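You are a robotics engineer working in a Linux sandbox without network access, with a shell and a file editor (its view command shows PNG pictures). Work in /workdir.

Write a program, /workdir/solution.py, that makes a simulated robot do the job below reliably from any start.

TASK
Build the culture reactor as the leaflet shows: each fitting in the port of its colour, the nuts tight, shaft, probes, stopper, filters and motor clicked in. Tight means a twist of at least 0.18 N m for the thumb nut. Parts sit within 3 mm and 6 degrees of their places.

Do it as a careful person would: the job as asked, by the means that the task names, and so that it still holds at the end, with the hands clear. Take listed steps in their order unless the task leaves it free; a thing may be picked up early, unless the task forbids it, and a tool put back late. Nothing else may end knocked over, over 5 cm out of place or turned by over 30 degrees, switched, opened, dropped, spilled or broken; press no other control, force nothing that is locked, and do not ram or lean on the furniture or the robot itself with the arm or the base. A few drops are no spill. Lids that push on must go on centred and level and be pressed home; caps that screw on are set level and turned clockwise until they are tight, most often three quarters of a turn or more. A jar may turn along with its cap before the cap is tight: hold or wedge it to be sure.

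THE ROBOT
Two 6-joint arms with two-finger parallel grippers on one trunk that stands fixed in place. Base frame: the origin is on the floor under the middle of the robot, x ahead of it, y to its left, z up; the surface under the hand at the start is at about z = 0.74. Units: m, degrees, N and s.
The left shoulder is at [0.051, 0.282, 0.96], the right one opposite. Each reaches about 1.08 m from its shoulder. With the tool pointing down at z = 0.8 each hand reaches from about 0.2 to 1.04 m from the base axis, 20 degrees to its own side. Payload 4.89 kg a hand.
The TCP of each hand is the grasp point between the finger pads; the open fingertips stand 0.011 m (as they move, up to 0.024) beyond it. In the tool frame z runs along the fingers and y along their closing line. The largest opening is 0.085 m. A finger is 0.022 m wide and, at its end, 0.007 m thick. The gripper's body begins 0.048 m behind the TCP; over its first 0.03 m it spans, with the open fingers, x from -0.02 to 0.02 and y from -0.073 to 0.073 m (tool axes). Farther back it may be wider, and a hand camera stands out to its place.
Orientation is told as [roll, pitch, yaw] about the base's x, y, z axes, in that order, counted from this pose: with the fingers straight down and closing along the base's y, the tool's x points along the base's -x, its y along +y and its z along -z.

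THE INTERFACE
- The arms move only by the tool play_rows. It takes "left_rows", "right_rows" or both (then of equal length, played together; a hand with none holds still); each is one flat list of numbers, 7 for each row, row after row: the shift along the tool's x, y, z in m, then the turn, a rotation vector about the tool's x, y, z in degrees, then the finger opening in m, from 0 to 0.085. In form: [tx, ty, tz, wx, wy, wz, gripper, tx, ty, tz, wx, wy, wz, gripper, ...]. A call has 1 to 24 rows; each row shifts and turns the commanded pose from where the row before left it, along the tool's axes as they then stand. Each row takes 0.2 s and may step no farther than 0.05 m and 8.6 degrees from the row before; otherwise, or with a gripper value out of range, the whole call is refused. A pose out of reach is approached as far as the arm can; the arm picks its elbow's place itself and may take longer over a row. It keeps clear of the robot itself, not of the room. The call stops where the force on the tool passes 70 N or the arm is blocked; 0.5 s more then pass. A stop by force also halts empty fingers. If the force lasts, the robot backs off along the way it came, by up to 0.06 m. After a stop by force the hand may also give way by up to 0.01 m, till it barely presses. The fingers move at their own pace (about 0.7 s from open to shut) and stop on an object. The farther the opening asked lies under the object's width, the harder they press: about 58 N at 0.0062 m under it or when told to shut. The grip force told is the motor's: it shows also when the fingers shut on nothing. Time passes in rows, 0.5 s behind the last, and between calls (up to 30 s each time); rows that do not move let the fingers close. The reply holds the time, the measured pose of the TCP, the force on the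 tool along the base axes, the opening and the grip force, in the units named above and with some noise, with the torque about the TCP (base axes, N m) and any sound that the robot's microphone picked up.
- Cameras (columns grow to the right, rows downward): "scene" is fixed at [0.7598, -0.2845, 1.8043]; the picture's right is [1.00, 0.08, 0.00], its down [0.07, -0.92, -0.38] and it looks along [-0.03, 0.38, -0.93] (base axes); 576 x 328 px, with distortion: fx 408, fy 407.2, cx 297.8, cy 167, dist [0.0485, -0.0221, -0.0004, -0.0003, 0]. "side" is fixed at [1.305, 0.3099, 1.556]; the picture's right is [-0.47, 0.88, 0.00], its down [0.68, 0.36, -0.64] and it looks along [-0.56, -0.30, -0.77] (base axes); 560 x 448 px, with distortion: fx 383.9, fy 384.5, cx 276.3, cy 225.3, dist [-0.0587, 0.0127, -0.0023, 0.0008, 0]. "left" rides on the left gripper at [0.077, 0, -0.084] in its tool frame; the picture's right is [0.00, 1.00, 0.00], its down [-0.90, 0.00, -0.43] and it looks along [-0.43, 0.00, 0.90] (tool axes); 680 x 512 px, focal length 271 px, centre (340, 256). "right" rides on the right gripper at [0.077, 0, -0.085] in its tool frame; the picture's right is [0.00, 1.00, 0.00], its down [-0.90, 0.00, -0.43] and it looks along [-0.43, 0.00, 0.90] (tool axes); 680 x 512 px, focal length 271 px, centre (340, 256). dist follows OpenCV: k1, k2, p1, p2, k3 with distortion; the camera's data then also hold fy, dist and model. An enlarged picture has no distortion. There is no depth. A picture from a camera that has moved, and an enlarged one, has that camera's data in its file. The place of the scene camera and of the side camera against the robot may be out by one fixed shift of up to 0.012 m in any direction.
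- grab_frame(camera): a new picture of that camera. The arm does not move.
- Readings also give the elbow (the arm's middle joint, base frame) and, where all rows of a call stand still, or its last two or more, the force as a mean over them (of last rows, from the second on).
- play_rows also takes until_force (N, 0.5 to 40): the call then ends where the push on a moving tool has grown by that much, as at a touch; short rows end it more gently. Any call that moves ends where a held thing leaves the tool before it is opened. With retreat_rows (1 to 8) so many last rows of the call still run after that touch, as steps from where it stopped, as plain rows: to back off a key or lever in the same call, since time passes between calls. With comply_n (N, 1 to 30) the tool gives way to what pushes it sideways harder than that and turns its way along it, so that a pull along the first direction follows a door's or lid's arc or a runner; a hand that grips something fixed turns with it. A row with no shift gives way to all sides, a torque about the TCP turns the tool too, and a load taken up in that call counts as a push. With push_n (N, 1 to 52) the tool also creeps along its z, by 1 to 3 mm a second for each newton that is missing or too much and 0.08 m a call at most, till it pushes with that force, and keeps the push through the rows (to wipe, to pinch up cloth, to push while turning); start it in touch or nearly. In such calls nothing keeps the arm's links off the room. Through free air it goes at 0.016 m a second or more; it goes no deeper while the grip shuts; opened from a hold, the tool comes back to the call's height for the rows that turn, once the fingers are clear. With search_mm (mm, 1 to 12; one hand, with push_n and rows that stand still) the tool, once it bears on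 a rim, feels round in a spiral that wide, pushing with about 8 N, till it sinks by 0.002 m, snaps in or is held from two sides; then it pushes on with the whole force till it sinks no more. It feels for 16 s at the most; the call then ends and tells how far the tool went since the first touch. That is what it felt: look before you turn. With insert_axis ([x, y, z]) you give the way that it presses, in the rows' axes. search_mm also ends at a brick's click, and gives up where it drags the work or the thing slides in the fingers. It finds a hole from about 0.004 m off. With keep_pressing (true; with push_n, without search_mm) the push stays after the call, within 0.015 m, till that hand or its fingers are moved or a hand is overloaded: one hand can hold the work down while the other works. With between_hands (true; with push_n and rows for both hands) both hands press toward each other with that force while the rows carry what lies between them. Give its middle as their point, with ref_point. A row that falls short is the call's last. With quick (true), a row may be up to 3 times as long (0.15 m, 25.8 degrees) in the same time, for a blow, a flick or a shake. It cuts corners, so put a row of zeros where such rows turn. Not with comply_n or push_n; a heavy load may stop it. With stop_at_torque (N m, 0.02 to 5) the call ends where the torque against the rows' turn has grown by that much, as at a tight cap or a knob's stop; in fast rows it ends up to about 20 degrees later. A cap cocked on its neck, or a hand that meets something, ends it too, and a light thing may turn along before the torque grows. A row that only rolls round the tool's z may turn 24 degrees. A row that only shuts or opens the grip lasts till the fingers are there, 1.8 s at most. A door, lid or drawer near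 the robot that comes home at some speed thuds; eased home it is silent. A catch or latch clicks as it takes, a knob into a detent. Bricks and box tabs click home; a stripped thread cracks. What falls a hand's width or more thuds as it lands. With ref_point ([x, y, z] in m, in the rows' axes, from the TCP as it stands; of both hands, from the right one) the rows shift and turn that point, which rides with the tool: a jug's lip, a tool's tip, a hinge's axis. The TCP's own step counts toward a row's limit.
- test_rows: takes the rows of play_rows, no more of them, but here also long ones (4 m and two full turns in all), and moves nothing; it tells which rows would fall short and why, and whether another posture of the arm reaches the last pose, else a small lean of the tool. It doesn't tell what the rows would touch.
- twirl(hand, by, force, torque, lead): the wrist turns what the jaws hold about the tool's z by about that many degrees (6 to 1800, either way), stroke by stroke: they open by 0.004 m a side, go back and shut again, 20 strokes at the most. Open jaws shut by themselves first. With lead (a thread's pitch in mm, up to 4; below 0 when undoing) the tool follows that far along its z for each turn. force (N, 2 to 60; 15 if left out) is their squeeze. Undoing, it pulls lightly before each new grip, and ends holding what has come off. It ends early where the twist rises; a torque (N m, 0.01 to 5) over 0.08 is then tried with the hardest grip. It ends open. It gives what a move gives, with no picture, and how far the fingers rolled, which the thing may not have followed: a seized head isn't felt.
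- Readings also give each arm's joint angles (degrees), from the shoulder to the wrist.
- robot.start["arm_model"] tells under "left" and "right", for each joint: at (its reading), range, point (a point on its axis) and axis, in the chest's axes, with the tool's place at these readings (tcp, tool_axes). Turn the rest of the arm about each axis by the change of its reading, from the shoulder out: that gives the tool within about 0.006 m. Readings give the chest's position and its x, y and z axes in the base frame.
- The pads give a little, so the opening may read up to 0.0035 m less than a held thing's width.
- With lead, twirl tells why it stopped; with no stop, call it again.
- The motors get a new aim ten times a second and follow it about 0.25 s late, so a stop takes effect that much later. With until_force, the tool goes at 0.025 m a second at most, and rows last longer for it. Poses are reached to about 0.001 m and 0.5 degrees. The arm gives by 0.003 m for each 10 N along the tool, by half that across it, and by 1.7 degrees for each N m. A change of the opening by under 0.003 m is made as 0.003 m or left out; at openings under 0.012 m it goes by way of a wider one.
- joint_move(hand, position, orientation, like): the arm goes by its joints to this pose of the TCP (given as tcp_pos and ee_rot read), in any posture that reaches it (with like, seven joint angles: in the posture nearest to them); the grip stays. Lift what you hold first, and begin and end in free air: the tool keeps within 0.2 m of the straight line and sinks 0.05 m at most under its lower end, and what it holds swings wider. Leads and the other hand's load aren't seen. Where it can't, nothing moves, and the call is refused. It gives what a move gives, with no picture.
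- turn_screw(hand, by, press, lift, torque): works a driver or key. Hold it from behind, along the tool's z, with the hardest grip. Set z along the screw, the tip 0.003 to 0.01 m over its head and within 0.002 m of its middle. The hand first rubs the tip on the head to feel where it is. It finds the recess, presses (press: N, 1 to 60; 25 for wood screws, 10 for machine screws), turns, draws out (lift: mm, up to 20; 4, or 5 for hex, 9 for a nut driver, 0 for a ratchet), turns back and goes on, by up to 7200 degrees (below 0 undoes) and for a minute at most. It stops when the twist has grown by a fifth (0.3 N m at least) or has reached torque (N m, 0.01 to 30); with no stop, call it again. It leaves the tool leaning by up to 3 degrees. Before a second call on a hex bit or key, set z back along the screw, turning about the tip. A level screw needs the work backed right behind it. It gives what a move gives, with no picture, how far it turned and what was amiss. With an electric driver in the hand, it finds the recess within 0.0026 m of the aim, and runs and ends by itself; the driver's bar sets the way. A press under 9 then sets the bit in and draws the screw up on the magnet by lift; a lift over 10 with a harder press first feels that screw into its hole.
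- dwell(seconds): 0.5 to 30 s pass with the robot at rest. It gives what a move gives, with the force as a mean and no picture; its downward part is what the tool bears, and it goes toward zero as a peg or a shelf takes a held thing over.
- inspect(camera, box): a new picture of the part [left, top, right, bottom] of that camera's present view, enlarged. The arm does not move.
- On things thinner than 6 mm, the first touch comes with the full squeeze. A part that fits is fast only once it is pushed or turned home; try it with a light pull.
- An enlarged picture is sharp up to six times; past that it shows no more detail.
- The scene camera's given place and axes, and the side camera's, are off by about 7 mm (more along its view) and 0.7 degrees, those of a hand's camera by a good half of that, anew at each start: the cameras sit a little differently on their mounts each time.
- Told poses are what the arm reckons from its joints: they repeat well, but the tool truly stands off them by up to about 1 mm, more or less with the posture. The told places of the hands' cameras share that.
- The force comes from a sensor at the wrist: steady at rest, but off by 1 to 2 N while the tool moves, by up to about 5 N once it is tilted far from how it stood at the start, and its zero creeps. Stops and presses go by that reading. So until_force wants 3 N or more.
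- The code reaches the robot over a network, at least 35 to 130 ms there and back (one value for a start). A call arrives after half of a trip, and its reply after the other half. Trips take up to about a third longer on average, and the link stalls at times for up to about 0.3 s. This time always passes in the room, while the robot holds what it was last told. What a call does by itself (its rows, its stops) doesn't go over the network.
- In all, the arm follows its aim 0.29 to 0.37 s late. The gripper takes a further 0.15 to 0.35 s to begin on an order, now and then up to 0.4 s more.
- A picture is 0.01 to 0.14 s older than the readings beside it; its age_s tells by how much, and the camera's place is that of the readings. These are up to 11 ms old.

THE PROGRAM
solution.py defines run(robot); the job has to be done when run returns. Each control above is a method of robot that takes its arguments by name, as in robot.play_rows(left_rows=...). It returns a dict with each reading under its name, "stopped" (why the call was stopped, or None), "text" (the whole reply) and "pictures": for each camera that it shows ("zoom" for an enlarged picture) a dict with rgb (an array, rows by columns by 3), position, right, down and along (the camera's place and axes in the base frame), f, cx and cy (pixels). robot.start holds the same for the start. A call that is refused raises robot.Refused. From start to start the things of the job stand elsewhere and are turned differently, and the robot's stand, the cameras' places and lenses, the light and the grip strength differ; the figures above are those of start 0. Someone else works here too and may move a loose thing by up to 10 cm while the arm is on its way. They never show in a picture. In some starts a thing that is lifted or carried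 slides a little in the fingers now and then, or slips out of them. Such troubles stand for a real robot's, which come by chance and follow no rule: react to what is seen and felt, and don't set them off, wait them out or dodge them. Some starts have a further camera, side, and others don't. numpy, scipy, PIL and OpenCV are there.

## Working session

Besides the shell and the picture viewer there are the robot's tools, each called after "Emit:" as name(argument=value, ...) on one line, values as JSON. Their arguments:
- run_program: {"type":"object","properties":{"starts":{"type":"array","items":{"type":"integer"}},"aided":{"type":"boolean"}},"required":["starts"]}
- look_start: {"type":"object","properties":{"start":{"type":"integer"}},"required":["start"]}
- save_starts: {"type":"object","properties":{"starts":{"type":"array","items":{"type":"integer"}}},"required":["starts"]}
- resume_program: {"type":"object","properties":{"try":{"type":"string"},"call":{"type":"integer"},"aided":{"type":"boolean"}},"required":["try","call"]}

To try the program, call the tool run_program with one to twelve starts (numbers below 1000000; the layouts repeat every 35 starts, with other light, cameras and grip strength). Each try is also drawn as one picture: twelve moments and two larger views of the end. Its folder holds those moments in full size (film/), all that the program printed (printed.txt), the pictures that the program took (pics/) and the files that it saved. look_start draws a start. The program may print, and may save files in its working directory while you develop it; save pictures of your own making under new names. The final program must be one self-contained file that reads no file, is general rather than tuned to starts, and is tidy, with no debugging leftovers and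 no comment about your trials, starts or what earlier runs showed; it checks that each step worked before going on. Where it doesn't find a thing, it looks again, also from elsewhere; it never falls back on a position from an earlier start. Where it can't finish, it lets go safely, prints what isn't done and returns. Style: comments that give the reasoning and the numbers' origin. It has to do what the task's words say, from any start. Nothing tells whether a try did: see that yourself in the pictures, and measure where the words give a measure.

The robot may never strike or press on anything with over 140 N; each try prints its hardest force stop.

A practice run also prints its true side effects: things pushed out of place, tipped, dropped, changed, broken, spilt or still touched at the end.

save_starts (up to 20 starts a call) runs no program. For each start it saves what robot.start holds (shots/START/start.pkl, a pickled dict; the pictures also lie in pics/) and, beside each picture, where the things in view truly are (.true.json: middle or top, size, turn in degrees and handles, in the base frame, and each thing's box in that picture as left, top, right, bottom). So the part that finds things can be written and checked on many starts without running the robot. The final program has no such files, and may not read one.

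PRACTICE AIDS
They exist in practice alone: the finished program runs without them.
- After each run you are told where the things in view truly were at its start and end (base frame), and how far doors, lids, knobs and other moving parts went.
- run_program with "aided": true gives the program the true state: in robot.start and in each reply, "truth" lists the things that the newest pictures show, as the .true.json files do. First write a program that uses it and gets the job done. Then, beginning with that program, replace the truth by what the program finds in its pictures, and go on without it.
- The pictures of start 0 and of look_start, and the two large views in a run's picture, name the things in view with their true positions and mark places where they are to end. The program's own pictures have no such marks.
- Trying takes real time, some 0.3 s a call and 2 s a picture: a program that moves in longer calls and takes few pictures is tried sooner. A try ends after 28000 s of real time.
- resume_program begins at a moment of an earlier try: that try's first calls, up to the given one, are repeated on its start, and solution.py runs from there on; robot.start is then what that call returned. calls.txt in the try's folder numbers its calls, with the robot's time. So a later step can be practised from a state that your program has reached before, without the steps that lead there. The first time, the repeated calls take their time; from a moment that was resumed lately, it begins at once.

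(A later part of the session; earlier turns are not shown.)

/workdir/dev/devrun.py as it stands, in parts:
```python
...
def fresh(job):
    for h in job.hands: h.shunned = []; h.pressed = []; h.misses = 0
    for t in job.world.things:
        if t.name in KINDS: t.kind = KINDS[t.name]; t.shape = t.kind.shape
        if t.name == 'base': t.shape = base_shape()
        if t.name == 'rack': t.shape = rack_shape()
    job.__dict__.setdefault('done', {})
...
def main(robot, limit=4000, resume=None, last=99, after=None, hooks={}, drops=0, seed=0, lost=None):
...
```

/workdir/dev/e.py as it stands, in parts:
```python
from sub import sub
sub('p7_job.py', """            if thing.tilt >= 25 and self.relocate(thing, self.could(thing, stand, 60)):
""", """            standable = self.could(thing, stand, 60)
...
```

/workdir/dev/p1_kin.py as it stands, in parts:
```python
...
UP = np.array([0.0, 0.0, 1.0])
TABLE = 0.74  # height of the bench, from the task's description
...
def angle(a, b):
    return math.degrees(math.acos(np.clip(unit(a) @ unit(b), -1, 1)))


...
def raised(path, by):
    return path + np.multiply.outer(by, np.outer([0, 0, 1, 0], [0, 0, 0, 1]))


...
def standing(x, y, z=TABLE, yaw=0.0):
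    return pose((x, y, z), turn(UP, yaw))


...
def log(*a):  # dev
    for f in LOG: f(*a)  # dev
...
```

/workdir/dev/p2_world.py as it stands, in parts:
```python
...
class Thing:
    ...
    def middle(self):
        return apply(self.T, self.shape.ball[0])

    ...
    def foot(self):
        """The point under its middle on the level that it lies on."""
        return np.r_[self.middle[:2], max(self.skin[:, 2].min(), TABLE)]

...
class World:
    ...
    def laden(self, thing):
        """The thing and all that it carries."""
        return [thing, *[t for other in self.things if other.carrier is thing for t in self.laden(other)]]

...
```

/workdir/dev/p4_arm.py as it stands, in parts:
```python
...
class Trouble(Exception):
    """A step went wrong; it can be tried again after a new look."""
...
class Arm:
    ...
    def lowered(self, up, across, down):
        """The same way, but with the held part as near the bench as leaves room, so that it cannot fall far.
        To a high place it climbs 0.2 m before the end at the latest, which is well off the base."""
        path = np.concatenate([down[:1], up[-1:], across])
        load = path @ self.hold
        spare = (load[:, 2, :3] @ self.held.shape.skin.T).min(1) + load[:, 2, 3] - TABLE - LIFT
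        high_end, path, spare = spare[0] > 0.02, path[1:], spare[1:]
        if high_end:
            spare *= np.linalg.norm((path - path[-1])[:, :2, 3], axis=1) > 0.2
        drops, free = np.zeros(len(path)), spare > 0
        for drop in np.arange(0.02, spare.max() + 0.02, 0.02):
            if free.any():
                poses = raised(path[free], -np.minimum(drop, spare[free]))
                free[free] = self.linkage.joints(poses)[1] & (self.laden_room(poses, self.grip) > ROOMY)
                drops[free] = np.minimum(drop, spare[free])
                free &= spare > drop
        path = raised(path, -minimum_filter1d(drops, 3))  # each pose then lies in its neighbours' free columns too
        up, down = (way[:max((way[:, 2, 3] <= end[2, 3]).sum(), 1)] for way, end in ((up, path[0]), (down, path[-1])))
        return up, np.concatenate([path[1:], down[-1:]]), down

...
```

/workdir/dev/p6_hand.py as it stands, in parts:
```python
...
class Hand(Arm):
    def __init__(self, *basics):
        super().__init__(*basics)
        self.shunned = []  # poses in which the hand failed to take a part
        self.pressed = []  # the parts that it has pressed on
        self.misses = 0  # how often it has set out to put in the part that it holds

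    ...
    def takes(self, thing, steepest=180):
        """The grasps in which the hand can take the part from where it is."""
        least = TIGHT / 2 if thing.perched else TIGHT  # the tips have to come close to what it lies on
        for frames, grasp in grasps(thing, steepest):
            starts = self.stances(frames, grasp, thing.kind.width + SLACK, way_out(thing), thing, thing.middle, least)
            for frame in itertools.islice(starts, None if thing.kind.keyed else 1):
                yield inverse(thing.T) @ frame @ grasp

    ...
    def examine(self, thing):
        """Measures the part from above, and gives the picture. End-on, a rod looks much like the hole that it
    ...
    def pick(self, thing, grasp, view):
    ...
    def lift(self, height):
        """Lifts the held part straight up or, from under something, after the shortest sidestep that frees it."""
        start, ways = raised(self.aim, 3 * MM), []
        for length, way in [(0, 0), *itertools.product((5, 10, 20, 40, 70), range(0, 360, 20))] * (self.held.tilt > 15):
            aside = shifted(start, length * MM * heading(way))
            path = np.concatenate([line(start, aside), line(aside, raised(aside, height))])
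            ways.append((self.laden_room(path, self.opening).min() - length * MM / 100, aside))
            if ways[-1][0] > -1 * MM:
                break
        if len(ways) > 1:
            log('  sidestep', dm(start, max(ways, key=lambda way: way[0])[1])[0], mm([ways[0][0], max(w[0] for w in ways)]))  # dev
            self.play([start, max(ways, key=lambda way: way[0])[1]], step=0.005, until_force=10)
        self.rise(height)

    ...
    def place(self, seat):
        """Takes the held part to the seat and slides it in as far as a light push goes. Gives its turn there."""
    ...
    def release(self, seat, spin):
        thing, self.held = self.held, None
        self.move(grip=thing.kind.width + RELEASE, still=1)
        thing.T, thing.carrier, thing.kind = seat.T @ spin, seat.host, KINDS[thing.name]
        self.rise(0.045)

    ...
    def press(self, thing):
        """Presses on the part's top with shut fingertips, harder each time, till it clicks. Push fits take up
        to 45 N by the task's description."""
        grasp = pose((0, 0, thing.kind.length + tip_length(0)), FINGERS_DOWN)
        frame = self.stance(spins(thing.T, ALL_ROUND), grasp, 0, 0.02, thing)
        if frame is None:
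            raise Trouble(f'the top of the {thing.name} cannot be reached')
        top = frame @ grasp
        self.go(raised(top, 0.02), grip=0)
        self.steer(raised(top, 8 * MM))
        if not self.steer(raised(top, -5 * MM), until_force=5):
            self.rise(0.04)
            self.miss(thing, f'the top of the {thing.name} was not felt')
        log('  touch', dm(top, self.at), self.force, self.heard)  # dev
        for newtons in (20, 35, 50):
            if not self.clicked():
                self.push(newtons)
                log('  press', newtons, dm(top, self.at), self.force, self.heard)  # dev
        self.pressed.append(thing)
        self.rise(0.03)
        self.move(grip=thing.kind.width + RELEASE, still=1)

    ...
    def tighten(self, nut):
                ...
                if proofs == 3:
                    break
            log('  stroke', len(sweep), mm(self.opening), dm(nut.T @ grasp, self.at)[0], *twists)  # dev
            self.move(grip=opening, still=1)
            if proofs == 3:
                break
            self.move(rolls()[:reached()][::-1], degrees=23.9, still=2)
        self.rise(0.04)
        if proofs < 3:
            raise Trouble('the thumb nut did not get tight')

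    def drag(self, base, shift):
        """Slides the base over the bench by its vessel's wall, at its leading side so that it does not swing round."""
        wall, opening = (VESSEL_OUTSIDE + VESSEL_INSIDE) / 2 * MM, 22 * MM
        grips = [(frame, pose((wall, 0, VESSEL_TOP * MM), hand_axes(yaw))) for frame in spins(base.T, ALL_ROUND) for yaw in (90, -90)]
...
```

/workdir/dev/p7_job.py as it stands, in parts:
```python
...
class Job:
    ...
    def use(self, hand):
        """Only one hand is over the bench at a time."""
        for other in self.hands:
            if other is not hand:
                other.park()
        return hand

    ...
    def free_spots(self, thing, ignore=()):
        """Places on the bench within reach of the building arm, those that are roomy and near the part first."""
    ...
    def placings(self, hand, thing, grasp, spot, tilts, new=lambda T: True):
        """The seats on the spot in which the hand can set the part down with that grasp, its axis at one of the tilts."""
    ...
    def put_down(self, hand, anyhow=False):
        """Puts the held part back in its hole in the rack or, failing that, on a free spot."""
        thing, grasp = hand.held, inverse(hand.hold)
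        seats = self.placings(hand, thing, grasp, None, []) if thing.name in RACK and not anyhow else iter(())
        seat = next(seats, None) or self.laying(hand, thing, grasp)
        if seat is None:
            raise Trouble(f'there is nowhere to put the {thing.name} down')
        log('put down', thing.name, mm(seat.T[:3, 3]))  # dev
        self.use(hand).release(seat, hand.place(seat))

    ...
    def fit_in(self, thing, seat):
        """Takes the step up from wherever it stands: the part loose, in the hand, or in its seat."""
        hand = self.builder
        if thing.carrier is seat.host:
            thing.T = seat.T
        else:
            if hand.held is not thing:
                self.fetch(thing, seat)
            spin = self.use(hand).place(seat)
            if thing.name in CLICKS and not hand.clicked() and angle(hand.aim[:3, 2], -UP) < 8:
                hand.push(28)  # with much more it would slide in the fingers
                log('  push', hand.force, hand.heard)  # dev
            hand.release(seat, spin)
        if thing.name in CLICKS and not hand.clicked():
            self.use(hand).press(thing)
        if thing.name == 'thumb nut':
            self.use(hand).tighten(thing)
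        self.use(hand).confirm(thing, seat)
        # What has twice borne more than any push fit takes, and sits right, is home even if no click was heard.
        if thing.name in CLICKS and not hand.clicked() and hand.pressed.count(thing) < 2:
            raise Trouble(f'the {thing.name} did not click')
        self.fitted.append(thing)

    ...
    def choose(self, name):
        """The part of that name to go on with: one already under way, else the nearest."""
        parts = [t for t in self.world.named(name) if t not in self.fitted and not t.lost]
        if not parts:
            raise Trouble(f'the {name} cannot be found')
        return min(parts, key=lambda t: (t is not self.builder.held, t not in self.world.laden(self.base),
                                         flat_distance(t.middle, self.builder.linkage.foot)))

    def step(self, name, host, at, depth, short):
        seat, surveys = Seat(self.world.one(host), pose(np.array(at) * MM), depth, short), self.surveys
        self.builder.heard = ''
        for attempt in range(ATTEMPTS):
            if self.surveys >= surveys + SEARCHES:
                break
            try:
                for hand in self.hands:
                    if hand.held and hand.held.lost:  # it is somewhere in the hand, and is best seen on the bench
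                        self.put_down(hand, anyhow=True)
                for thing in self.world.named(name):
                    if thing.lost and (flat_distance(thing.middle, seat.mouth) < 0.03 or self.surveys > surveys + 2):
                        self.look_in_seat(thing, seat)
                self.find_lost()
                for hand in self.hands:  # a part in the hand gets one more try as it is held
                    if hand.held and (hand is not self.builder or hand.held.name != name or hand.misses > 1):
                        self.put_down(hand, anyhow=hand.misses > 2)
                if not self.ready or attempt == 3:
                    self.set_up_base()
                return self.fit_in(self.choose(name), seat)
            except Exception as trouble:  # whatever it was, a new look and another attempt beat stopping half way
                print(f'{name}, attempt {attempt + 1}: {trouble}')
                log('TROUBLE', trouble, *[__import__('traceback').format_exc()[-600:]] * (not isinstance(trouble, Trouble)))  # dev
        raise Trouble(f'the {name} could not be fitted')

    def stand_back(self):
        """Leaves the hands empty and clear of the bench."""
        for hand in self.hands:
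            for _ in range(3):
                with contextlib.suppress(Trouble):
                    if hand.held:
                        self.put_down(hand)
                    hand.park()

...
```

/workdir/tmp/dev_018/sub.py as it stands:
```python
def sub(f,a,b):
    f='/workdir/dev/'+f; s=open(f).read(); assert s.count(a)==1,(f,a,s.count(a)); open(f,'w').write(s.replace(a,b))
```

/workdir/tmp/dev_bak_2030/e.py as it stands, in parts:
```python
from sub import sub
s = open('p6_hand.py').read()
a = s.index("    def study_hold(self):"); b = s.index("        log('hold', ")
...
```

```bash
cd /workdir/dev; cat > e1.py <<'EOF'
from sub import sub
sub('p4_arm.py', """        path = raised(path, -minimum_filter1d(drops, 3))  # each""", """        if high_end:
            drops = np.minimum.accumulate(drops)  # once up, it stays up
        path = raised(path, -minimum_filter1d(drops, 3))  # each""")
sub('p6_hand.py', "* (self.held.tilt > 15):", "* (15 < self.held.tilt < 165):")
sub('p6_hand.py', """        if proofs < 3:
            raise Trouble('the thumb nut did not get tight')
""", """        if proofs < 3:
            self.worked.append(nut)
            if self.worked.count(nut) % 2 == 0:  # after three times the thread's length it has not bitten, and comes off
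                nut.carrier = None
            raise Trouble('the thumb nut did not get tight')
""")
sub('p6_hand.py', "self.pressed = []  # the parts that it has pressed on", "self.worked = []  # the parts that it has pressed on, or turned in vain")
sub('p6_hand.py', "self.pressed.append(thing)", "self.worked.append(thing)")
sub('p7_job.py', "hand.pressed.count", "hand.worked.count")
sub('devrun.py', "h.pressed = []", "h.worked = []")
sub('p7_job.py', "t not in self.world.laden(self.base),", "t.foot[2] < TABLE + 0.05,")
sub('p7_job.py', "one already under way, else the nearest.", "one in the hand or on the reactor, else the nearest.")
sub('p7_job.py', "self.put_down(hand, anyhow=True)", "self.put_down(hand)")
sub('p7_job.py', "if thing.name in RACK and not anyhow else iter(())", "if thing.name in RACK and not (anyhow or thing.lost) else iter(())")
EOF
./py e1.py; cat > exp2.py <<'EOF'
"""dev only: put parts on their heads, or push one deep into the hand, and see that the job recovers"""
from p7_job import *
import p1_kin
def flip(name, tilts=(90, 180)):
    def hook(job, R):
        t = job.choose(name); h = job.builder
        try:
            for tilt in tilts:
                v = job.use(h).examine(t); seat = None
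                for grasp in h.takes(t):
                    if abs(tilt - angle(grasp[:3, 2], -UP)) > 62: continue
                    seat = next((s for spot in job.free_spots(t)[:4] for s in job.placings(h, t, grasp, spot, [tilt])), None)
                    if seat: break
                if not seat: p1_kin.log('NOFLIP', name, tilt); break
                h.pick(t, grasp, v); h.release(seat, h.place(seat))
        except Trouble as e: p1_kin.log('FLIPTROUBLE', e)
        p1_kin.log('FLIPPED', name, t.tilt)
        if not h.held: t.lost = True; t.T = standing(*t.middle[:2])
    return hook
EOF
cat > /workdir/solution.py <<'EOF'
import sys, os; sys.path.insert(0,'/workdir/dev'); import devrun, exp2
def run(robot):
    s = int(os.getcwd().split('start')[-1]); F = exp2.flip
    if s == 140: devrun.main(robot, 4200, hooks={1: F('steel impeller'), 2: F('spacer sleeve'), 3: F('plastic impeller')}, last=5)
    elif s == 143: devrun.main(robot, 4200, hooks={5: F('thumb nut'), 8: F('drive coupling'), 9: F('blanking stopper', (180,))}, last=10)
    else: devrun.main(robot, 4200)
EOF
(./py t7.py 12 0 > ../tmp/o1 &  ./py t7.py 7 5 > ../tmp/o2; wait); cat ../tmp/o1 ../tmp/o2; ./py -c "
print([(s, s%35) for s in (145,147,148,151,158,159,161,164,167,168,169,170,172,173,174)])"
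```

```text
12 left cpu 35 rows 1866 stirr 22 | MOVE thumb l 22 | MOVE blank l 90 | blank 60 | tempe 12 | oxyge 12 | air p 12 | filte 60 | filte 60 | MOVE motor l 60
0 left cpu 24 rows 1752 head  30 | MOVE thumb l 12 | blank 30 | filte 30 | filte 30 | MOVE motor l 60
7 left cpu 24 rows 1778 MOVE steel l 12 | blank 30 | filte 30 | filte 30 | MOVE motor l 60
5 left cpu 67 rows 2062 draw [-70.0, 10.0, 0.0] ['plastic impeller'] | MOVE plast l 0 | draw [-70.0, 10.0, 0.0] [] | head  38 | blank 30 | filte 30 | filte 60 | MOVE motor r 105 | MOVE motor l 60
[(145, 5), (147, 7), (148, 8), (151, 11), (158, 18), (159, 19), (161, 21), (164, 24), (167, 27), (168, 28), (169, 29), (170, 30), (172, 32), (173, 33), (174, 34)]
```

Emit:
run_program(starts=[140,143,145,147,148,151,158,159,161,164,167,168])

```text
start 140: the program ran to its end; ended at 759 s after 425 calls; force stops 0; side effects: none; picture: runs/041_start140/film.png
truly, at the start (base frame, m): reactor base middle [0.712, 0.087, 0.806], turned -1.0 degrees; steel impeller middle [0.74, -0.07, 0.75], turned -89.0 degrees; spacer sleeve middle [0.83, 0.215, 0.75], turned 26.0 degrees; plastic impeller middle [0.528, 0.193, 0.75], turned 4.0 degrees; drive coupling middle [0.512, -0.107, 0.749], turned 177.0 degrees; head plate middle [1.033, 0.065, 0.752], turned -116.0 degrees; air pipe middle [0.467, -0.042, 0.804], turned -173.0 degrees; vent condenser middle [0.507, 0.011, 0.787], turned -173.0 degrees; stirrer shaft middle [0.422, -0.048, 0.804], turned -173.0 degrees; thumb nut middle [0.648, 0.232, 0.749], turned -79.0 degrees; thumb nut middle [0.911, 0.295, 0.749], turned -115.0 degrees; thumb nut middle [0.744, 0.214, 0.749], turned 106.0 degrees; acidity probe middle [0.461, 0.005, 0.799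], turned -173.0 degrees; oxygen probe middle [0.513, -0.036, 0.799], turned -173.0 degrees; temperature probe middle [0.415, -0.001, 0.794], turned -173.0 degrees; blanking stopper middle [0.28, -0.067, 0.749], turned -132.0 degrees
truly, at the end (base frame, m): reactor base middle [0.712, 0.087, 0.806], turned -1.0 degrees; steel impeller middle [0.712, 0.086, 0.795], turned -69.0 degrees; spacer sleeve middle [0.712, 0.086, 0.814], turned 5.0 degrees; plastic impeller middle [0.713, 0.083, 0.834], turned -80.0 degrees; drive coupling middle [0.512, -0.107, 0.749], turned 177.0 degrees; head plate middle [0.712, 0.1, 0.862], turned -1.0 degrees; air pipe middle [0.467, -0.042, 0.804], turned -173.0 degrees; vent condenser middle [0.507, 0.011, 0.787], turned -173.0 degrees; stirrer shaft middle [0.712, 0.087, 0.828], turned -153.0 degrees; thumb nut middle [0.648, 0.232, 0.749], turned -79.0 degrees; thumb nut middle [0.911, 0.295, 0.749], turned -115.0 degrees; thumb nut middle [0.744, 0.214, 0.749], turned 106.0 degrees; acidity probe middle [0.461, 0.005, 0.799], turned -173.0 degrees; oxygen probe middle [0.513, -0.036, 0.799], turned -173.0 degrees; temperature probe middle [0.415, -0.001, 0.794], turned -173.0 degrees; blanking stopper middle [0.28, -0.067, 0.749], turned -132.0 degrees

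start 143: the program ran to its end; ended at 1435 s after 803 calls; force stops 0; side effects: none; picture: runs/041_start143/film.png
truly, at the start (base frame, m): reactor base middle [0.834, 0.179, 0.806], turned -18.0 degrees; steel impeller middle [0.799, 0.419, 0.75], turned -82.0 degrees; spacer sleeve middle [0.516, 0.079, 0.75], turned 70.0 degrees; plastic impeller middle [0.62, 0.263, 0.75], turned 62.0 degrees; drive coupling middle [0.491, 0.2, 0.749], turned -48.0 degrees; head plate middle [1.046, 0.376, 0.752], turned -41.0 degrees; air pipe middle [0.725, -0.066, 0.804], turned -148.0 degrees; vent condenser middle [0.739, -0.001, 0.787], turned -148.0 degrees; stirrer shaft middle [0.686, -0.09, 0.804], turned -148.0 degrees; thumb nut middle [0.924, 0.467, 0.749], turned -161.0 degrees; thumb nut middle [0.821, 0.546, 0.749], turned -105.0 degrees; thumb nut middle [0.885, 0.35, 0.749], turned -160.0 degrees; acidity probe middle [0.7, -0.025, 0.799], turned -148.0 degrees; oxygen probe middle [0.764, -0.041, 0.799], turned -148.0 degrees; temperature probe middle [0.661, -0.05, 0.794], turned -148.0 degrees; blanking stopper middle [0.869, -0.106, 0.749], turned 47.0 degrees
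truly, at the end (base frame, m): reactor base middle [0.834, 0.179, 0.806], turned -18.0 degrees; steel impeller middle [0.834, 0.179, 0.795], turned -98.0 degrees; spacer sleeve middle [0.833, 0.179, 0.814], turned 76.0 degrees; plastic impeller middle [0.836, 0.181, 0.834], turned 53.0 degrees; drive coupling middle [0.834, 0.179, 0.883], turned -43.0 degrees; head plate middle [0.838, 0.191, 0.862], turned -19.0 degrees; air pipe middle [0.725, -0.066, 0.804], turned -148.0 degrees; vent condenser middle [0.739, -0.001, 0.787], turned -148.0 degrees; stirrer shaft middle [0.834, 0.179, 0.828], turned -124.0 degrees; thumb nut middle [0.878, 0.12, 0.865], turned 141.0 degrees; thumb nut middle [0.857, 0.249, 0.865], turned -164.0 degrees; thumb nut middle [0.763, 0.158, 0.865], turned 142.0 degrees; acidity probe middle [0.7, -0.025, 0.799], turned -148.0 degrees; oxygen probe middle [0.764, -0.041, 0.799], turned -148.0 degrees; temperature probe middle [0.661, -0.05, 0.794], turned -148.0 degrees; blanking stopper middle [0.84, 0.144, 0.866], turned 37.0 degrees
stirrer shaft, attempt 1: the stirrer shaft slipped out of the fingers
steel impeller, attempt 1: the steel impeller slipped out of the fingers

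start 145: the program ran to its end; ended at 1277 s after 744 calls; force stops 0; side effects: none; picture: runs/041_start145/film.png
truly, at the start (base frame, m): reactor base middle [0.904, 0.2, 0.806], turned -13.0 degrees; steel impeller middle [0.776, 0.398, 0.75], turned 167.0 degrees; spacer sleeve middle [0.771, 0.469, 0.75], turned -2.0 degrees; plastic impeller middle [0.736, 0.266, 0.75], turned 95.0 degrees; drive coupling middle [0.551, 0.186, 0.749], turned 174.0 degrees; head plate middle [1.09, 0.386, 0.752], turned 128.0 degrees; air pipe middle [0.741, -0.009, 0.804], turned -137.0 degrees; vent condenser middle [0.742, 0.058, 0.787], turned -137.0 degrees; stirrer shaft middle [0.707, -0.04, 0.804], turned -137.0 degrees; thumb nut middle [0.697, 0.21, 0.749], turned -70.0 degrees; thumb nut middle [0.628, 0.156, 0.749], turned 158.0 degrees; thumb nut middle [0.716, 0.336, 0.749], turned 149.0 degrees; acidity probe middle [0.708, 0.026, 0.799], turned -137.0 degrees; oxygen probe middle [0.774, 0.023, 0.799], turned -137.0 degrees; temperature probe middle [0.674, -0.005, 0.794], turned -137.0 degrees; blanking stopper middle [0.498, 0.042, 0.749], turned 146.0 degrees
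truly, at the end (base frame, m): reactor base middle [0.837, 0.202, 0.806], turned -16.0 degrees; steel impeller middle [0.837, 0.202, 0.795], turned 148.0 degrees; spacer sleeve middle [0.837, 0.202, 0.814], turned -17.0 degrees; plastic impeller middle [0.836, 0.205, 0.834], turned 94.0 degrees; drive coupling middle [0.837, 0.201, 0.883], turned 178.0 degrees; head plate middle [0.84, 0.214, 0.862], turned -16.0 degrees; air pipe middle [0.801, 0.211, 0.848], turned -98.0 degrees; vent condenser middle [0.81, 0.176, 0.866], turned -66.0 degrees; stirrer shaft middle [0.837, 0.202, 0.828], turned -117.0 degrees; thumb nut middle [0.884, 0.145, 0.865], turned -120.0 degrees; thumb nut middle [0.856, 0.273, 0.865], turned 126.0 degrees; thumb nut middle [0.767, 0.177, 0.865], turned 93.0 degrees; acidity probe middle [0.871, 0.191, 0.848], turned 175.0 degrees; oxygen probe middle [0.862, 0.226, 0.848], turned 166.0 degrees; temperature probe middle [0.828, 0.236, 0.853], turned -115.0 degrees; blanking stopper middle [0.845, 0.166, 0.866], turned -138.0 degrees

start 147: the program ran to its end; ended at 1366 s after 790 calls; force stops 0; side effects: none; picture: runs/041_start147/film.png
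truly, at the start (base frame, m): reactor base middle [0.818, 0.192, 0.806], turned -133.0 degrees; steel impeller middle [0.993, 0.495, 0.75], turned 62.0 degrees; spacer sleeve middle [0.841, 0.364, 0.75], turned -4.0 degrees; plastic impeller middle [0.713, 0.405, 0.75], turned 87.0 degrees; drive coupling middle [0.53, 0.229, 0.749], turned 12.0 degrees; head plate middle [0.966, 0.319, 0.752], turned -128.0 degrees; air pipe middle [0.721, 0.026, 0.804], turned -128.0 degrees; vent condenser middle [0.712, 0.092, 0.787], turned -128.0 degrees; stirrer shaft middle [0.693, -0.01, 0.804], turned -128.0 degrees; thumb nut middle [0.728, 0.331, 0.749], turned -33.0 degrees; thumb nut middle [0.926, 0.479, 0.749], turned 138.0 degrees; thumb nut middle [0.787, 0.414, 0.749], turned 116.0 degrees; acidity probe middle [0.684, 0.056, 0.799], turned -128.0 degrees; oxygen probe middle [0.75, 0.062, 0.799], turned -128.0 degrees; temperature probe middle [0.655, 0.02, 0.794], turned -128.0 degrees; blanking stopper middle [0.551, 0.171, 0.749], turned 146.0 degrees
truly, at the end (base frame, m): reactor base middle [0.821, 0.191, 0.806], turned -133.0 degrees; steel impeller middle [0.82, 0.191, 0.795], turned 51.0 degrees; spacer sleeve middle [0.82, 0.191, 0.814], turned -26.0 degrees; plastic impeller middle [0.822, 0.195, 0.834], turned 66.0 degrees; drive coupling middle [0.82, 0.192, 0.883], turned 9.0 degrees; head plate middle [0.83, 0.182, 0.862], turned -133.0 degrees; air pipe middle [0.845, 0.217, 0.848], turned -83.0 degrees; vent condenser middle [0.81, 0.226, 0.866], turned 98.0 degrees; stirrer shaft middle [0.821, 0.191, 0.828], turned -113.0 degrees; thumb nut middle [0.875, 0.141, 0.865], turned -85.0 degrees; thumb nut middle [0.748, 0.176, 0.865],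 turned 85.0 degrees; thumb nut middle [0.831, 0.265, 0.865], turned 68.0 degrees; acidity probe middle [0.796, 0.165, 0.848], turned 162.0 degrees; oxygen probe middle [0.831, 0.156, 0.848], turned -53.0 degrees; temperature probe middle [0.856, 0.183, 0.853], turned -72.0 degrees; blanking stopper middle [0.786, 0.199, 0.866], turned -55.0 degrees
blanking stopper, attempt 1: the blanking stopper is not where it was
motor, attempt 1: the motor did not go in
motor, attempt 2: the motor cannot be put in as it is held
motor, attempt 3: the motor did not go in

start 148: the program ran to its end; ended at 1258 s after 718 calls; force stops 0; side effects: none; picture: runs/041_start148/film.png
truly, at the start (base frame, m): reactor base middle [0.817, 0.258, 0.806], turned 159.0 degrees; steel impeller middle [0.868, 0.542, 0.75], turned 133.0 degrees; spacer sleeve middle [0.608, 0.207, 0.75], turned -124.0 degrees; plastic impeller middle [0.907, 0.413, 0.75], turned 118.0 degrees; drive coupling middle [0.588, 0.175, 0.749], turned 43.0 degrees; head plate middle [1.064, 0.344, 0.752], turned -137.0 degrees; air pipe middle [0.725, -0.003, 0.804], turned -140.0 degrees; vent condenser middle [0.729, 0.064, 0.787], turned -140.0 degrees; stirrer shaft middle [0.69, -0.032, 0.804], turned -140.0 degrees; thumb nut middle [0.984, 0.46, 0.749], turned 170.0 degrees; thumb nut middle [1.12, 0.48, 0.749], turned 146.0 degrees; thumb nut middle [0.788, 0.504, 0.749], turned 53.0 degrees; acidity probe middle [0.694, 0.034, 0.799], turned -140.0 degrees; oxygen probe middle [0.76, 0.027, 0.799], turned -140.0 degrees; temperature probe middle [0.659, 0.004, 0.794], turned -140.0 degrees; blanking stopper middle [0.6, 0.282, 0.749], turned -162.0 degrees
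truly, at the end (base frame, m): reactor base middle [0.817, 0.258, 0.806], turned 159.0 degrees; steel impeller middle [0.817, 0.258, 0.795], turned 122.0 degrees; spacer sleeve middle [0.817, 0.258, 0.814], turned -108.0 degrees; plastic impeller middle [0.816, 0.262, 0.834], turned 109.0 degrees; drive coupling middle [0.817, 0.258, 0.883], turned 52.0 degrees; head plate middle [0.812, 0.246, 0.862], turned 159.0 degrees; air pipe middle [0.851, 0.245, 0.848], turned -89.0 degrees; vent condenser middle [0.845, 0.281, 0.866], turned -70.0 degrees; stirrer shaft middle [0.817, 0.258, 0.828], turned -112.0 degrees; thumb nut middle [0.889, 0.275, 0.865], turned 124.0 degrees; thumb nut middle [0.776, 0.32, 0.865], turned 87.0 degrees; thumb nut middle [0.79, 0.189, 0.865], turned -7.0 degrees; acidity probe middle [0.783, 0.271, 0.848], turned 169.0 degrees; oxygen probe middle [0.789, 0.235, 0.848], turned 159.0 degrees; temperature probe middle [0.823, 0.222, 0.853], turned -52.0 degrees; blanking stopper middle [0.811, 0.293, 0.866], turned 113.0 degrees

start 151: the program ran to its end; ended at 1395 s after 813 calls; force stops 0; side effects: none; picture: runs/041_start151/film.png
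truly, at the start (base frame, m): reactor base middle [0.869, 0.128, 0.806], turned 38.0 degrees; steel impeller middle [0.671, 0.18, 0.75], turned 101.0 degrees; spacer sleeve middle [0.795, 0.29, 0.75], turned -87.0 degrees; plastic impeller middle [0.984, 0.004, 0.75], turned 62.0 degrees; drive coupling middle [0.651, -0.159, 0.749], turned 9.0 degrees; head plate middle [1.057, 0.241, 0.752], turned 42.0 degrees; air pipe middle [0.753, -0.055, 0.804], turned -156.0 degrees; vent condenser middle [0.775, 0.008, 0.787], turned -156.0 degrees; stirrer shaft middle [0.711, -0.074, 0.804], turned -156.0 degrees; thumb nut middle [0.92, 0.264, 0.749], turned 58.0 degrees; thumb nut middle [0.923, 0.35, 0.749], turned 90.0 degrees; thumb nut middle [0.968, 0.398, 0.749], turned 140.0 degrees; acidity probe middle [0.733, -0.011, 0.799], turned -156.0 degrees; oxygen probe middle [0.795, -0.036, 0.799], turned -156.0 degrees; temperature probe middle [0.691, -0.03, 0.794], turned -156.0 degrees; blanking stopper middle [0.551, -0.022, 0.749], turned 35.0 degrees
truly, at the end (base frame, m): reactor base middle [0.82, 0.159, 0.806], turned 33.0 degrees; steel impeller middle [0.82, 0.159, 0.795], turned 115.0 degrees; spacer sleeve middle [0.82, 0.158, 0.814], turned -87.0 degrees; plastic impeller middle [0.821, 0.162, 0.834], turned 72.0 degrees; drive coupling middle [0.82, 0.159, 0.883], turned 31.0 degrees; head plate middle [0.813, 0.169, 0.862], turned 34.0 degrees; air pipe middle [0.791, 0.138, 0.848], turned -107.0 degrees; vent condenser middle [0.823, 0.122, 0.866], turned -96.0 degrees; stirrer shaft middle [0.82, 0.159, 0.828], turned -137.0 degrees; thumb nut middle [0.792, 0.09, 0.865], turned 3.0 degrees; thumb nut middle [0.779, 0.221, 0.865], turned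 33.0 degrees; thumb nut middle [0.894, 0.156, 0.865], turned 91.0 degrees; acidity probe middle [0.85, 0.178, 0.848], turned 134.0 degrees; oxygen probe middle [0.818, 0.194, 0.848], turned -146.0 degrees; temperature probe middle [0.788, 0.174, 0.853], turned -97.0 degrees; blanking stopper middle [0.853, 0.142, 0.866], turned -93.0 degrees
thumb nut, attempt 1: the thumb nut is not where it was

start 158: the program ran to its end; ended at 1441 s after 821 calls; force stops 0; side effects: none; picture: runs/041_start158/film.png
truly, at the start (base frame, m): reactor base middle [0.863, 0.089, 0.806], turned 44.0 degrees; steel impeller middle [0.904, 0.282, 0.75], turned -110.0 degrees; spacer sleeve middle [0.783, 0.329, 0.75], turned 18.0 degrees; plastic impeller middle [0.781, 0.253, 0.75], turned -121.0 degrees; drive coupling middle [0.512, -0.02, 0.749], turned 156.0 degrees; head plate middle [1.084, 0.343, 0.752], turned -64.0 degrees; air pipe middle [0.807, -0.118, 0.804], turned -144.0 degrees; vent condenser middle [0.817, -0.052, 0.787], turned -144.0 degrees; stirrer shaft middle [0.77, -0.144, 0.804], turned -144.0 degrees; thumb nut middle [0.865, 0.388, 0.749], turned -76.0 degrees; thumb nut middle [0.936, 0.209, 0.749], turned -168.0 degrees; thumb nut middle [0.763, 0.176, 0.749], turned -64.0 degrees; acidity probe middle [0.779, -0.079, 0.799], turned -144.0 degrees; oxygen probe middle [0.845, -0.091, 0.799], turned -144.0 degrees; temperature probe middle [0.742, -0.105, 0.794], turned -144.0 degrees; blanking stopper middle [0.592, 0.218, 0.749], turned 121.0 degrees
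truly, at the end (base frame, m): reactor base middle [0.806, 0.126, 0.806], turned 38.0 degrees; steel impeller middle [0.806, 0.126, 0.795], turned -130.0 degrees; spacer sleeve middle [0.806, 0.126, 0.814], turned -2.0 degrees; plastic impeller middle [0.804, 0.123, 0.834], turned -133.0 degrees; drive coupling middle [0.806, 0.126, 0.883], turned 175.0 degrees; head plate middle [0.798, 0.137, 0.862], turned 38.0 degrees; air pipe middle [0.778, 0.105, 0.848], turned -123.0 degrees; vent condenser middle [0.811, 0.091, 0.866], turned -132.0 degrees; stirrer shaft middle [0.806, 0.126, 0.828], turned -132.0 degrees; thumb nut middle [0.76, 0.184, 0.865], turned -118.0 degrees; thumb nut middle [0.88, 0.13, 0.865], turned 151.0 degrees; thumb nut middle [0.784, 0.055, 0.865], turned -109.0 degrees; acidity probe middle [0.834, 0.149, 0.848], turned 148.0 degrees; oxygen probe middle [0.801, 0.162, 0.848], turned -171.0 degrees; temperature probe middle [0.773, 0.14, 0.853], turned -131.0 degrees; blanking stopper middle [0.839, 0.113, 0.866], turned -41.0 degrees
blanking stopper, attempt 1: the blanking stopper slipped out of the fingers

start 159: the program ran to its end; ended at 1303 s after 780 calls; force stops 0; side effects: none; picture: runs/041_start159/film.png
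truly, at the start (base frame, m): reactor base middle [0.926, 0.126, 0.806], turned 138.0 degrees; steel impeller middle [0.681, 0.091, 0.75], turned -87.0 degrees; spacer sleeve middle [0.821, 0.275, 0.75], turned -42.0 degrees; plastic impeller middle [0.724, 0.229, 0.75], turned -145.0 degrees; drive coupling middle [0.633, -0.216, 0.749], turned -40.0 degrees; head plate middle [1.087, 0.347, 0.752], turned -138.0 degrees; air pipe middle [0.822, -0.067, 0.804], turned -115.0 degrees; vent condenser middle [0.798, -0.005, 0.787], turned -115.0 degrees; stirrer shaft middle [0.803, -0.109, 0.804], turned -115.0 degrees; thumb nut middle [0.732, 0.142, 0.749], turned -6.0 degrees; thumb nut middle [0.955, 0.458, 0.749], turned 46.0 degrees; thumb nut middle [0.882, 0.299, 0.749], turned 117.0 degrees; acidity probe middle [0.778, -0.047, 0.799], turned -115.0 degrees; oxygen probe middle [0.841, -0.025, 0.799], turned -115.0 degrees; temperature probe middle [0.759, -0.089, 0.794], turned -115.0 degrees; blanking stopper middle [0.598, 0.145, 0.749], turned 77.0 degrees
truly, at the end (base frame, m): reactor base middle [0.818, 0.147, 0.806], turned 133.0 degrees; steel impeller middle [0.818, 0.147, 0.795], turned -88.0 degrees; spacer sleeve middle [0.818, 0.147, 0.814], turned -47.0 degrees; plastic impeller middle [0.815, 0.145, 0.834], turned -147.0 degrees; drive coupling middle [0.818, 0.147, 0.883], turned -5.0 degrees; head plate middle [0.808, 0.138, 0.862], turned 133.0 degrees; air pipe middle [0.842, 0.12, 0.848], turned -155.0 degrees; vent condenser middle [0.853, 0.155, 0.866], turned -47.0 degrees; stirrer shaft middle [0.818, 0.147, 0.828], turned -103.0 degrees; thumb nut middle [0.764, 0.097, 0.865], turned -63.0 degrees; thumb nut middle [0.807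, 0.22, 0.865], turned -11.0 degrees; thumb nut middle [0.89, 0.132, 0.865], turned 77.0 degrees; acidity probe middle [0.793, 0.173, 0.848], turned -176.0 degrees; oxygen probe middle [0.783, 0.139, 0.848], turned 143.0 degrees; temperature probe middle [0.807, 0.112, 0.853], turned -117.0 degrees; blanking stopper middle [0.828, 0.181, 0.866], turned 134.0 degrees
filter, attempt 1: stopped in row 2 (left hand): the arm was blocked (forearm on something outside); the commanded pose is now the measured one
filter, attempt 2: stopped in row 3 (left hand): the held thing left the tool; the commanded pose is now the measured one

start 161: the program ran to its end; ended at 1961 s after 1115 calls; force stops 0; side effects: none; picture: runs/041_start161/film.png
truly, at the start (base frame, m): reactor base middle [0.89, 0.155, 0.806], turned -141.0 degrees; steel impeller middle [0.852, 0.323, 0.75], turned -75.0 degrees; spacer sleeve middle [0.916, 0.496, 0.75], turned 43.0 degrees; plastic impeller middle [0.971, 0.414, 0.75], turned 54.0 degrees; drive coupling middle [0.668, 0.205, 0.749], turned -25.0 degrees; head plate middle [1.094, 0.346, 0.752], turned 38.0 degrees; air pipe middle [0.802, -0.016, 0.804], turned -134.0 degrees; vent condenser middle [0.8, 0.051, 0.787], turned -134.0 degrees; stirrer shaft middle [0.77, -0.049, 0.804], turned -134.0 degrees; thumb nut middle [0.84, 0.437, 0.749], turned 55.0 degrees; thumb nut middle [0.764, 0.223, 0.749], turned 170.0 degrees; thumb nut middle [0.99, 0.258, 0.749], turned -155.0 degrees; acidity probe middle [0.768, 0.018, 0.799], turned -134.0 degrees; oxygen probe middle [0.835, 0.017, 0.799], turned -134.0 degrees; temperature probe middle [0.736, -0.015, 0.794], turned -134.0 degrees; blanking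 stopper middle [0.879, -0.125, 0.749], turned -147.0 degrees
truly, at the end (base frame, m): reactor base middle [0.831, 0.202, 0.806], turned -140.0 degrees; steel impeller middle [0.831, 0.202, 0.795], turned -84.0 degrees; spacer sleeve middle [0.831, 0.202, 0.814], turned 31.0 degrees; plastic impeller middle [0.834, 0.205, 0.834], turned 40.0 degrees; drive coupling middle [0.831, 0.203, 0.883], turned -29.0 degrees; head plate middle [0.84, 0.193, 0.862], turned -141.0 degrees; air pipe middle [0.859, 0.226, 0.848], turned -80.0 degrees; vent condenser middle [0.826, 0.239, 0.866], turned 159.0 degrees; stirrer shaft middle [0.831, 0.202, 0.828], turned -119.0 degrees; thumb nut middle [0.851, 0.274, 0.865], turned 10.0 degrees; thumb nut middle [0.878, 0.145, 0.865], turned 114.0 degrees; thumb nut middle [0.757, 0.197, 0.865], turned 172.0 degrees; acidity probe middle [0.804, 0.18, 0.848], turned -25.0 degrees; oxygen probe middle [0.837, 0.167, 0.848], turned -61.0 degrees; temperature probe middle [0.865, 0.19, 0.853], turned -130.0 degrees; blanking stopper middle [0.798, 0.215, 0.866], turned 151.0 degrees
plastic impeller, attempt 1: the plastic impeller is not where it was
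blanking stopper, attempt 1: the blanking stopper slipped out of the fingers
acidity probe, attempt 1: the acidity probe slipped out of the fingers
motor, attempt 1: the motor slipped out of the fingers

start 164: the program ran to its end; ended at 1532 s after 859 calls; force stops 0; side effects: none; picture: runs/041_start164/film.png
truly, at the start (base frame, m): reactor base middle [0.719, -0.004, 0.806], turned -178.0 degrees; steel impeller middle [0.766, 0.183, 0.75], turned 88.0 degrees; spacer sleeve middle [0.613, 0.204, 0.75], turned 168.0 degrees; plastic impeller middle [0.755, 0.247, 0.75], turned -133.0 degrees; drive coupling middle [0.448, 0.046, 0.749], turned -44.0 degrees; head plate middle [0.978, -0.014, 0.752], turned 72.0 degrees; air pipe middle [0.529, -0.111, 0.804], turned 169.0 degrees; vent condenser middle [0.583, -0.073, 0.787], turned 169.0 degrees; stirrer shaft middle [0.484, -0.102, 0.804], turned 169.0 degrees; thumb nut middle [0.569, 0.242, 0.749], turned 101.0 degrees; thumb nut middle [0.666, 0.241, 0.749], turned -141.0 degrees; thumb nut middle [0.864, 0.158, 0.749], turned 28.0 degrees; acidity probe middle [0.538, -0.064, 0.799], turned 169.0 degrees; oxygen probe middle [0.574, -0.12, 0.799], turned 169.0 degrees; temperature probe middle [0.493, -0.055, 0.794], turned 169.0 degrees; blanking stopper middle [0.411, -0.059, 0.749], turned 131.0 degrees
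truly, at the end (base frame, m): reactor base middle [0.719, -0.004, 0.806], turned -178.0 degrees; steel impeller middle [0.719, -0.003, 0.795], turned 81.0 degrees; spacer sleeve middle [0.719, -0.004, 0.814], turned 149.0 degrees; plastic impeller middle [0.716, -0.005, 0.834], turned -148.0 degrees; drive coupling middle [0.719, -0.003, 0.883], turned -62.0 degrees; head plate middle [0.72, -0.016, 0.862], turned -178.0 degrees; air pipe middle [0.755, -0.002, 0.848], turned -147.0 degrees; vent condenser middle [0.736, 0.029, 0.866], turned -138.0 degrees; stirrer shaft middle [0.719, -0.004, 0.828], turned 172.0 degrees; thumb nut middle [0.722, -0.078, 0.865], turned 31.0 degrees; thumb nut middle [0.778, 0.041, 0.865], turned 163.0 degrees; thumb nut middle [0.657, 0.037, 0.865], turned -16.0 degrees; acidity probe middle [0.683, -0.004, 0.848], turned 92.0 degrees; oxygen probe middle [0.703, -0.035, 0.848], turned 75.0 degrees; temperature probe middle [0.739, -0.033, 0.853], turned 157.0 degrees; blanking stopper middle [0.7, 0.027, 0.866], turned 163.0 degrees
filter, attempt 1: the fingers did not close on the filter as they should

start 167: the program ran to its end; ended at 1648 s after 884 calls; force stops 0; side effects: none; picture: runs/041_start167/film.png
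truly, at the start (base frame, m): reactor base middle [0.834, 0.155, 0.806], turned -130.0 degrees; steel impeller middle [1.011, 0.484, 0.75], turned -19.0 degrees; spacer sleeve middle [0.562, 0.231, 0.75], turned 123.0 degrees; plastic impeller middle [0.706, 0.232, 0.75], turned 104.0 degrees; drive coupling middle [0.971, -0.061, 0.749], turned 171.0 degrees; head plate middle [1.021, 0.293, 0.752], turned 122.0 degrees; air pipe middle [0.756, -0.035, 0.804], turned -140.0 degrees; vent condenser middle [0.76, 0.031, 0.787], turned -140.0 degrees; stirrer shaft middle [0.721, -0.065, 0.804], turned -140.0 degrees; thumb nut middle [0.791, 0.358, 0.749], turned -104.0 degrees; thumb nut middle [0.71, 0.432, 0.749], turned -87.0 degrees; thumb nut middle [0.897, 0.439, 0.749], turned 51.0 degrees; acidity probe middle [0.725, 0.001, 0.799], turned -140.0 degrees; oxygen probe middle [0.791, -0.006, 0.799], turned -140.0 degrees; temperature probe middle [0.69, -0.029, 0.794], turned -140.0 degrees; blanking stopper middle [0.879, -0.152, 0.749], turned 173.0 degrees
truly, at the end (base frame, m): reactor base middle [0.818, 0.158, 0.806], turned -126.0 degrees; steel impeller middle [0.818, 0.159, 0.795], turned -55.0 degrees; spacer sleeve middle [0.819, 0.159, 0.814], turned 118.0 degrees; plastic impeller middle [0.818, 0.161, 0.834], turned 103.0 degrees; drive coupling middle [0.818, 0.158, 0.883], turned -176.0 degrees; head plate middle [0.828, 0.151, 0.862], turned -127.0 degrees; air pipe middle [0.84, 0.187, 0.848], turned -87.0 degrees; vent condenser middle [0.804, 0.192, 0.866], turned -76.0 degrees; stirrer shaft middle [0.818, 0.158, 0.828], turned -126.0 degrees; thumb nut middle [0.82, 0.232, 0.865], turned -152.0 degrees; thumb nut middle [0.878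, 0.114, 0.865], turned -158.0 degrees; thumb nut middle [0.748, 0.135, 0.865], turned -4.0 degrees; acidity probe middle [0.796, 0.13, 0.848], turned 151.0 degrees; oxygen probe middle [0.832, 0.125, 0.848], turned 133.0 degrees; temperature probe middle [0.853, 0.154, 0.853], turned -6.0 degrees; blanking stopper middle [0.782, 0.163, 0.866], turned -161.0 degrees
filter, attempt 1: the filter is not where it was

start 168: the program ran to its end; ended at 1269 s after 715 calls; force stops 0; side effects: none; picture: runs/041_start168/film.png
truly, at the start (base frame, m): reactor base middle [0.851, 0.085, 0.806], turned -113.0 degrees; steel impeller middle [0.929, 0.412, 0.75], turned -20.0 degrees; spacer sleeve middle [0.665, 0.272, 0.75], turned 39.0 degrees; plastic impeller middle [0.818, 0.42, 0.75], turned -38.0 degrees; drive coupling middle [0.641, -0.171, 0.749], turned 65.0 degrees; head plate middle [1.013, 0.223, 0.752], turned -137.0 degrees; air pipe middle [0.754, -0.122, 0.804], turned -131.0 degrees; vent condenser middle [0.748, -0.056, 0.787], turned -131.0 degrees; stirrer shaft middle [0.725, -0.157, 0.804], turned -131.0 degrees; thumb nut middle [0.887, 0.313, 0.749], turned -1.0 degrees; thumb nut middle [0.746, 0.204, 0.749], turned -58.0 degrees; thumb nut middle [0.641, 0.187, 0.749], turned -4.0 degrees; acidity probe middle [0.718, -0.09, 0.799], turned -131.0 degrees; oxygen probe middle [0.784, -0.087, 0.799], turned -131.0 degrees; temperature probe middle [0.688, -0.125, 0.794], turned -131.0 degrees; blanking stopper middle [0.573, 0.05, 0.749], turned -3.0 degrees
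truly, at the end (base frame, m): reactor base middle [0.803, 0.123, 0.806], turned -107.0 degrees; steel impeller middle [0.803, 0.124, 0.795], turned -24.0 degrees; spacer sleeve middle [0.803, 0.123, 0.814], turned 28.0 degrees; plastic impeller middle [0.805, 0.121, 0.834], turned -58.0 degrees; drive coupling middle [0.803, 0.123, 0.883], turned 95.0 degrees; head plate middle [0.816, 0.119, 0.862], turned -108.0 degrees; air pipe middle [0.814, 0.157, 0.848], turned 5.0 degrees; vent condenser middle [0.779, 0.15, 0.866], turned 113.0 degrees; stirrer shaft middle [0.803, 0.123, 0.828], turned -115.0 degrees; thumb nut middle [0.745, 0.078, 0.865], turned -50.0 degrees; thumb nut middle [0.781, 0.194, 0.865], turned -93.0 degrees; thumb nut middle [0.874, 0.101, 0.865], turned -54.0 degrees; acidity probe middle [0.793, 0.089, 0.848], turned 162.0 degrees; oxygen probe middle [0.828, 0.097, 0.848], turned -98.0 degrees; temperature probe middle [0.839, 0.131, 0.853], turned -108.0 degrees; blanking stopper middle [0.768, 0.115, 0.866], turned 138.0 degrees
```

```bash
cd /workdir/log; for d in 041_*; do echo "== $d $(grep -c stage $d/log.txt) $(tail -2 $d/log.txt | tr '\n' ' ' | cut -c1-100)"; grep -E "TROUBLE|FAILED|FLIP|LOST|NARROW" $d/log.txt | sed 's/survey \[.*\] LOST/LOST/' | cut -c1-130 | head -12; done
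```

```text
== 041_start140 6 425/759s confirm head plate [-0.1, 0.1, -0.6] agree 0.84 974.4 #48 425/759s end cpu 181 mem 473 
119/208s NOFLIP steel impeller 180
119/208s FLIPPED steel impeller 89.66974178290775
177/326s LOST ['steel impeller']
240/465s NOFLIP spacer sleeve 90
240/465s FLIPPED spacer sleeve 0.0
333/606s FLIPTROUBLE the plastic impeller slipped out of the fingers
333/606s FLIPPED plastic impeller 0.0
== 041_start143 11 803/1434s confirm blanking stopper [-0.5, -0.3, 0.0] agree 0.73 235.2 #76 803/1434s end cpu 214 mem 
74/134s TROUBLE the stirrer shaft slipped out of the fingers
177/293s TROUBLE the steel impeller slipped out of the fingers
332/516s NOFLIP thumb nut 90
332/516s FLIPPED thumb nut 0.0
570/1007s NOFLIP drive coupling 90
570/1007s FLIPPED drive coupling 0.0
676/1166s FLIPPED blanking stopper 180.0
== 041_start145 19 744/1277s DONE 744/1277s end cpu 190 mem 408 
== 041_start147 19 790/1366s DONE 790/1366s end cpu 137 mem 457 
423/795s TROUBLE the blanking stopper is not where it was
729/1266s TROUBLE the motor did not go in
729/1266s TROUBLE the motor cannot be put in as it is held
735/1273s TROUBLE the motor did not go in
== 041_start148 19 718/1258s DONE 718/1258s end cpu 120 mem 400 
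== 041_start151 19 813/1395s DONE 813/1395s end cpu 149 mem 466 
245/396s TROUBLE the thumb nut is not where it was
== 041_start158 19 821/1441s DONE 821/1441s end cpu 187 mem 449 
467/868s TROUBLE the blanking stopper slipped out of the fingers
== 041_start159 19 780/1303s DONE 780/1303s end cpu 142 mem 410 
686/1147s TROUBLE stopped in row 2 (left hand): the arm was blocked (forearm on something outside); the commanded pose is now the 
687/1148s TROUBLE stopped in row 3 (left hand): the held thing left the tool; the commanded pose is now the measured one
== 041_start161 19 1115/1961s DONE 1115/1961s end cpu 279 mem 474 
191/318s TROUBLE the plastic impeller is not where it was
597/1077s TROUBLE the blanking stopper slipped out of the fingers
804/1465s TROUBLE the acidity probe slipped out of the fingers
1008/1791s TROUBLE the motor slipped out of the fingers
== 041_start164 19 859/1532s DONE 859/1532s end cpu 168 mem 456 
631/1137s TROUBLE the fingers did not close on the filter as they should
== 041_start167 19 884/1648s DONE 884/1648s end cpu 360 mem 447 
647/1189s TROUBLE the filter is not where it was
== 041_start168 19 715/1269s DONE 715/1269s end cpu 128 mem 411 
```

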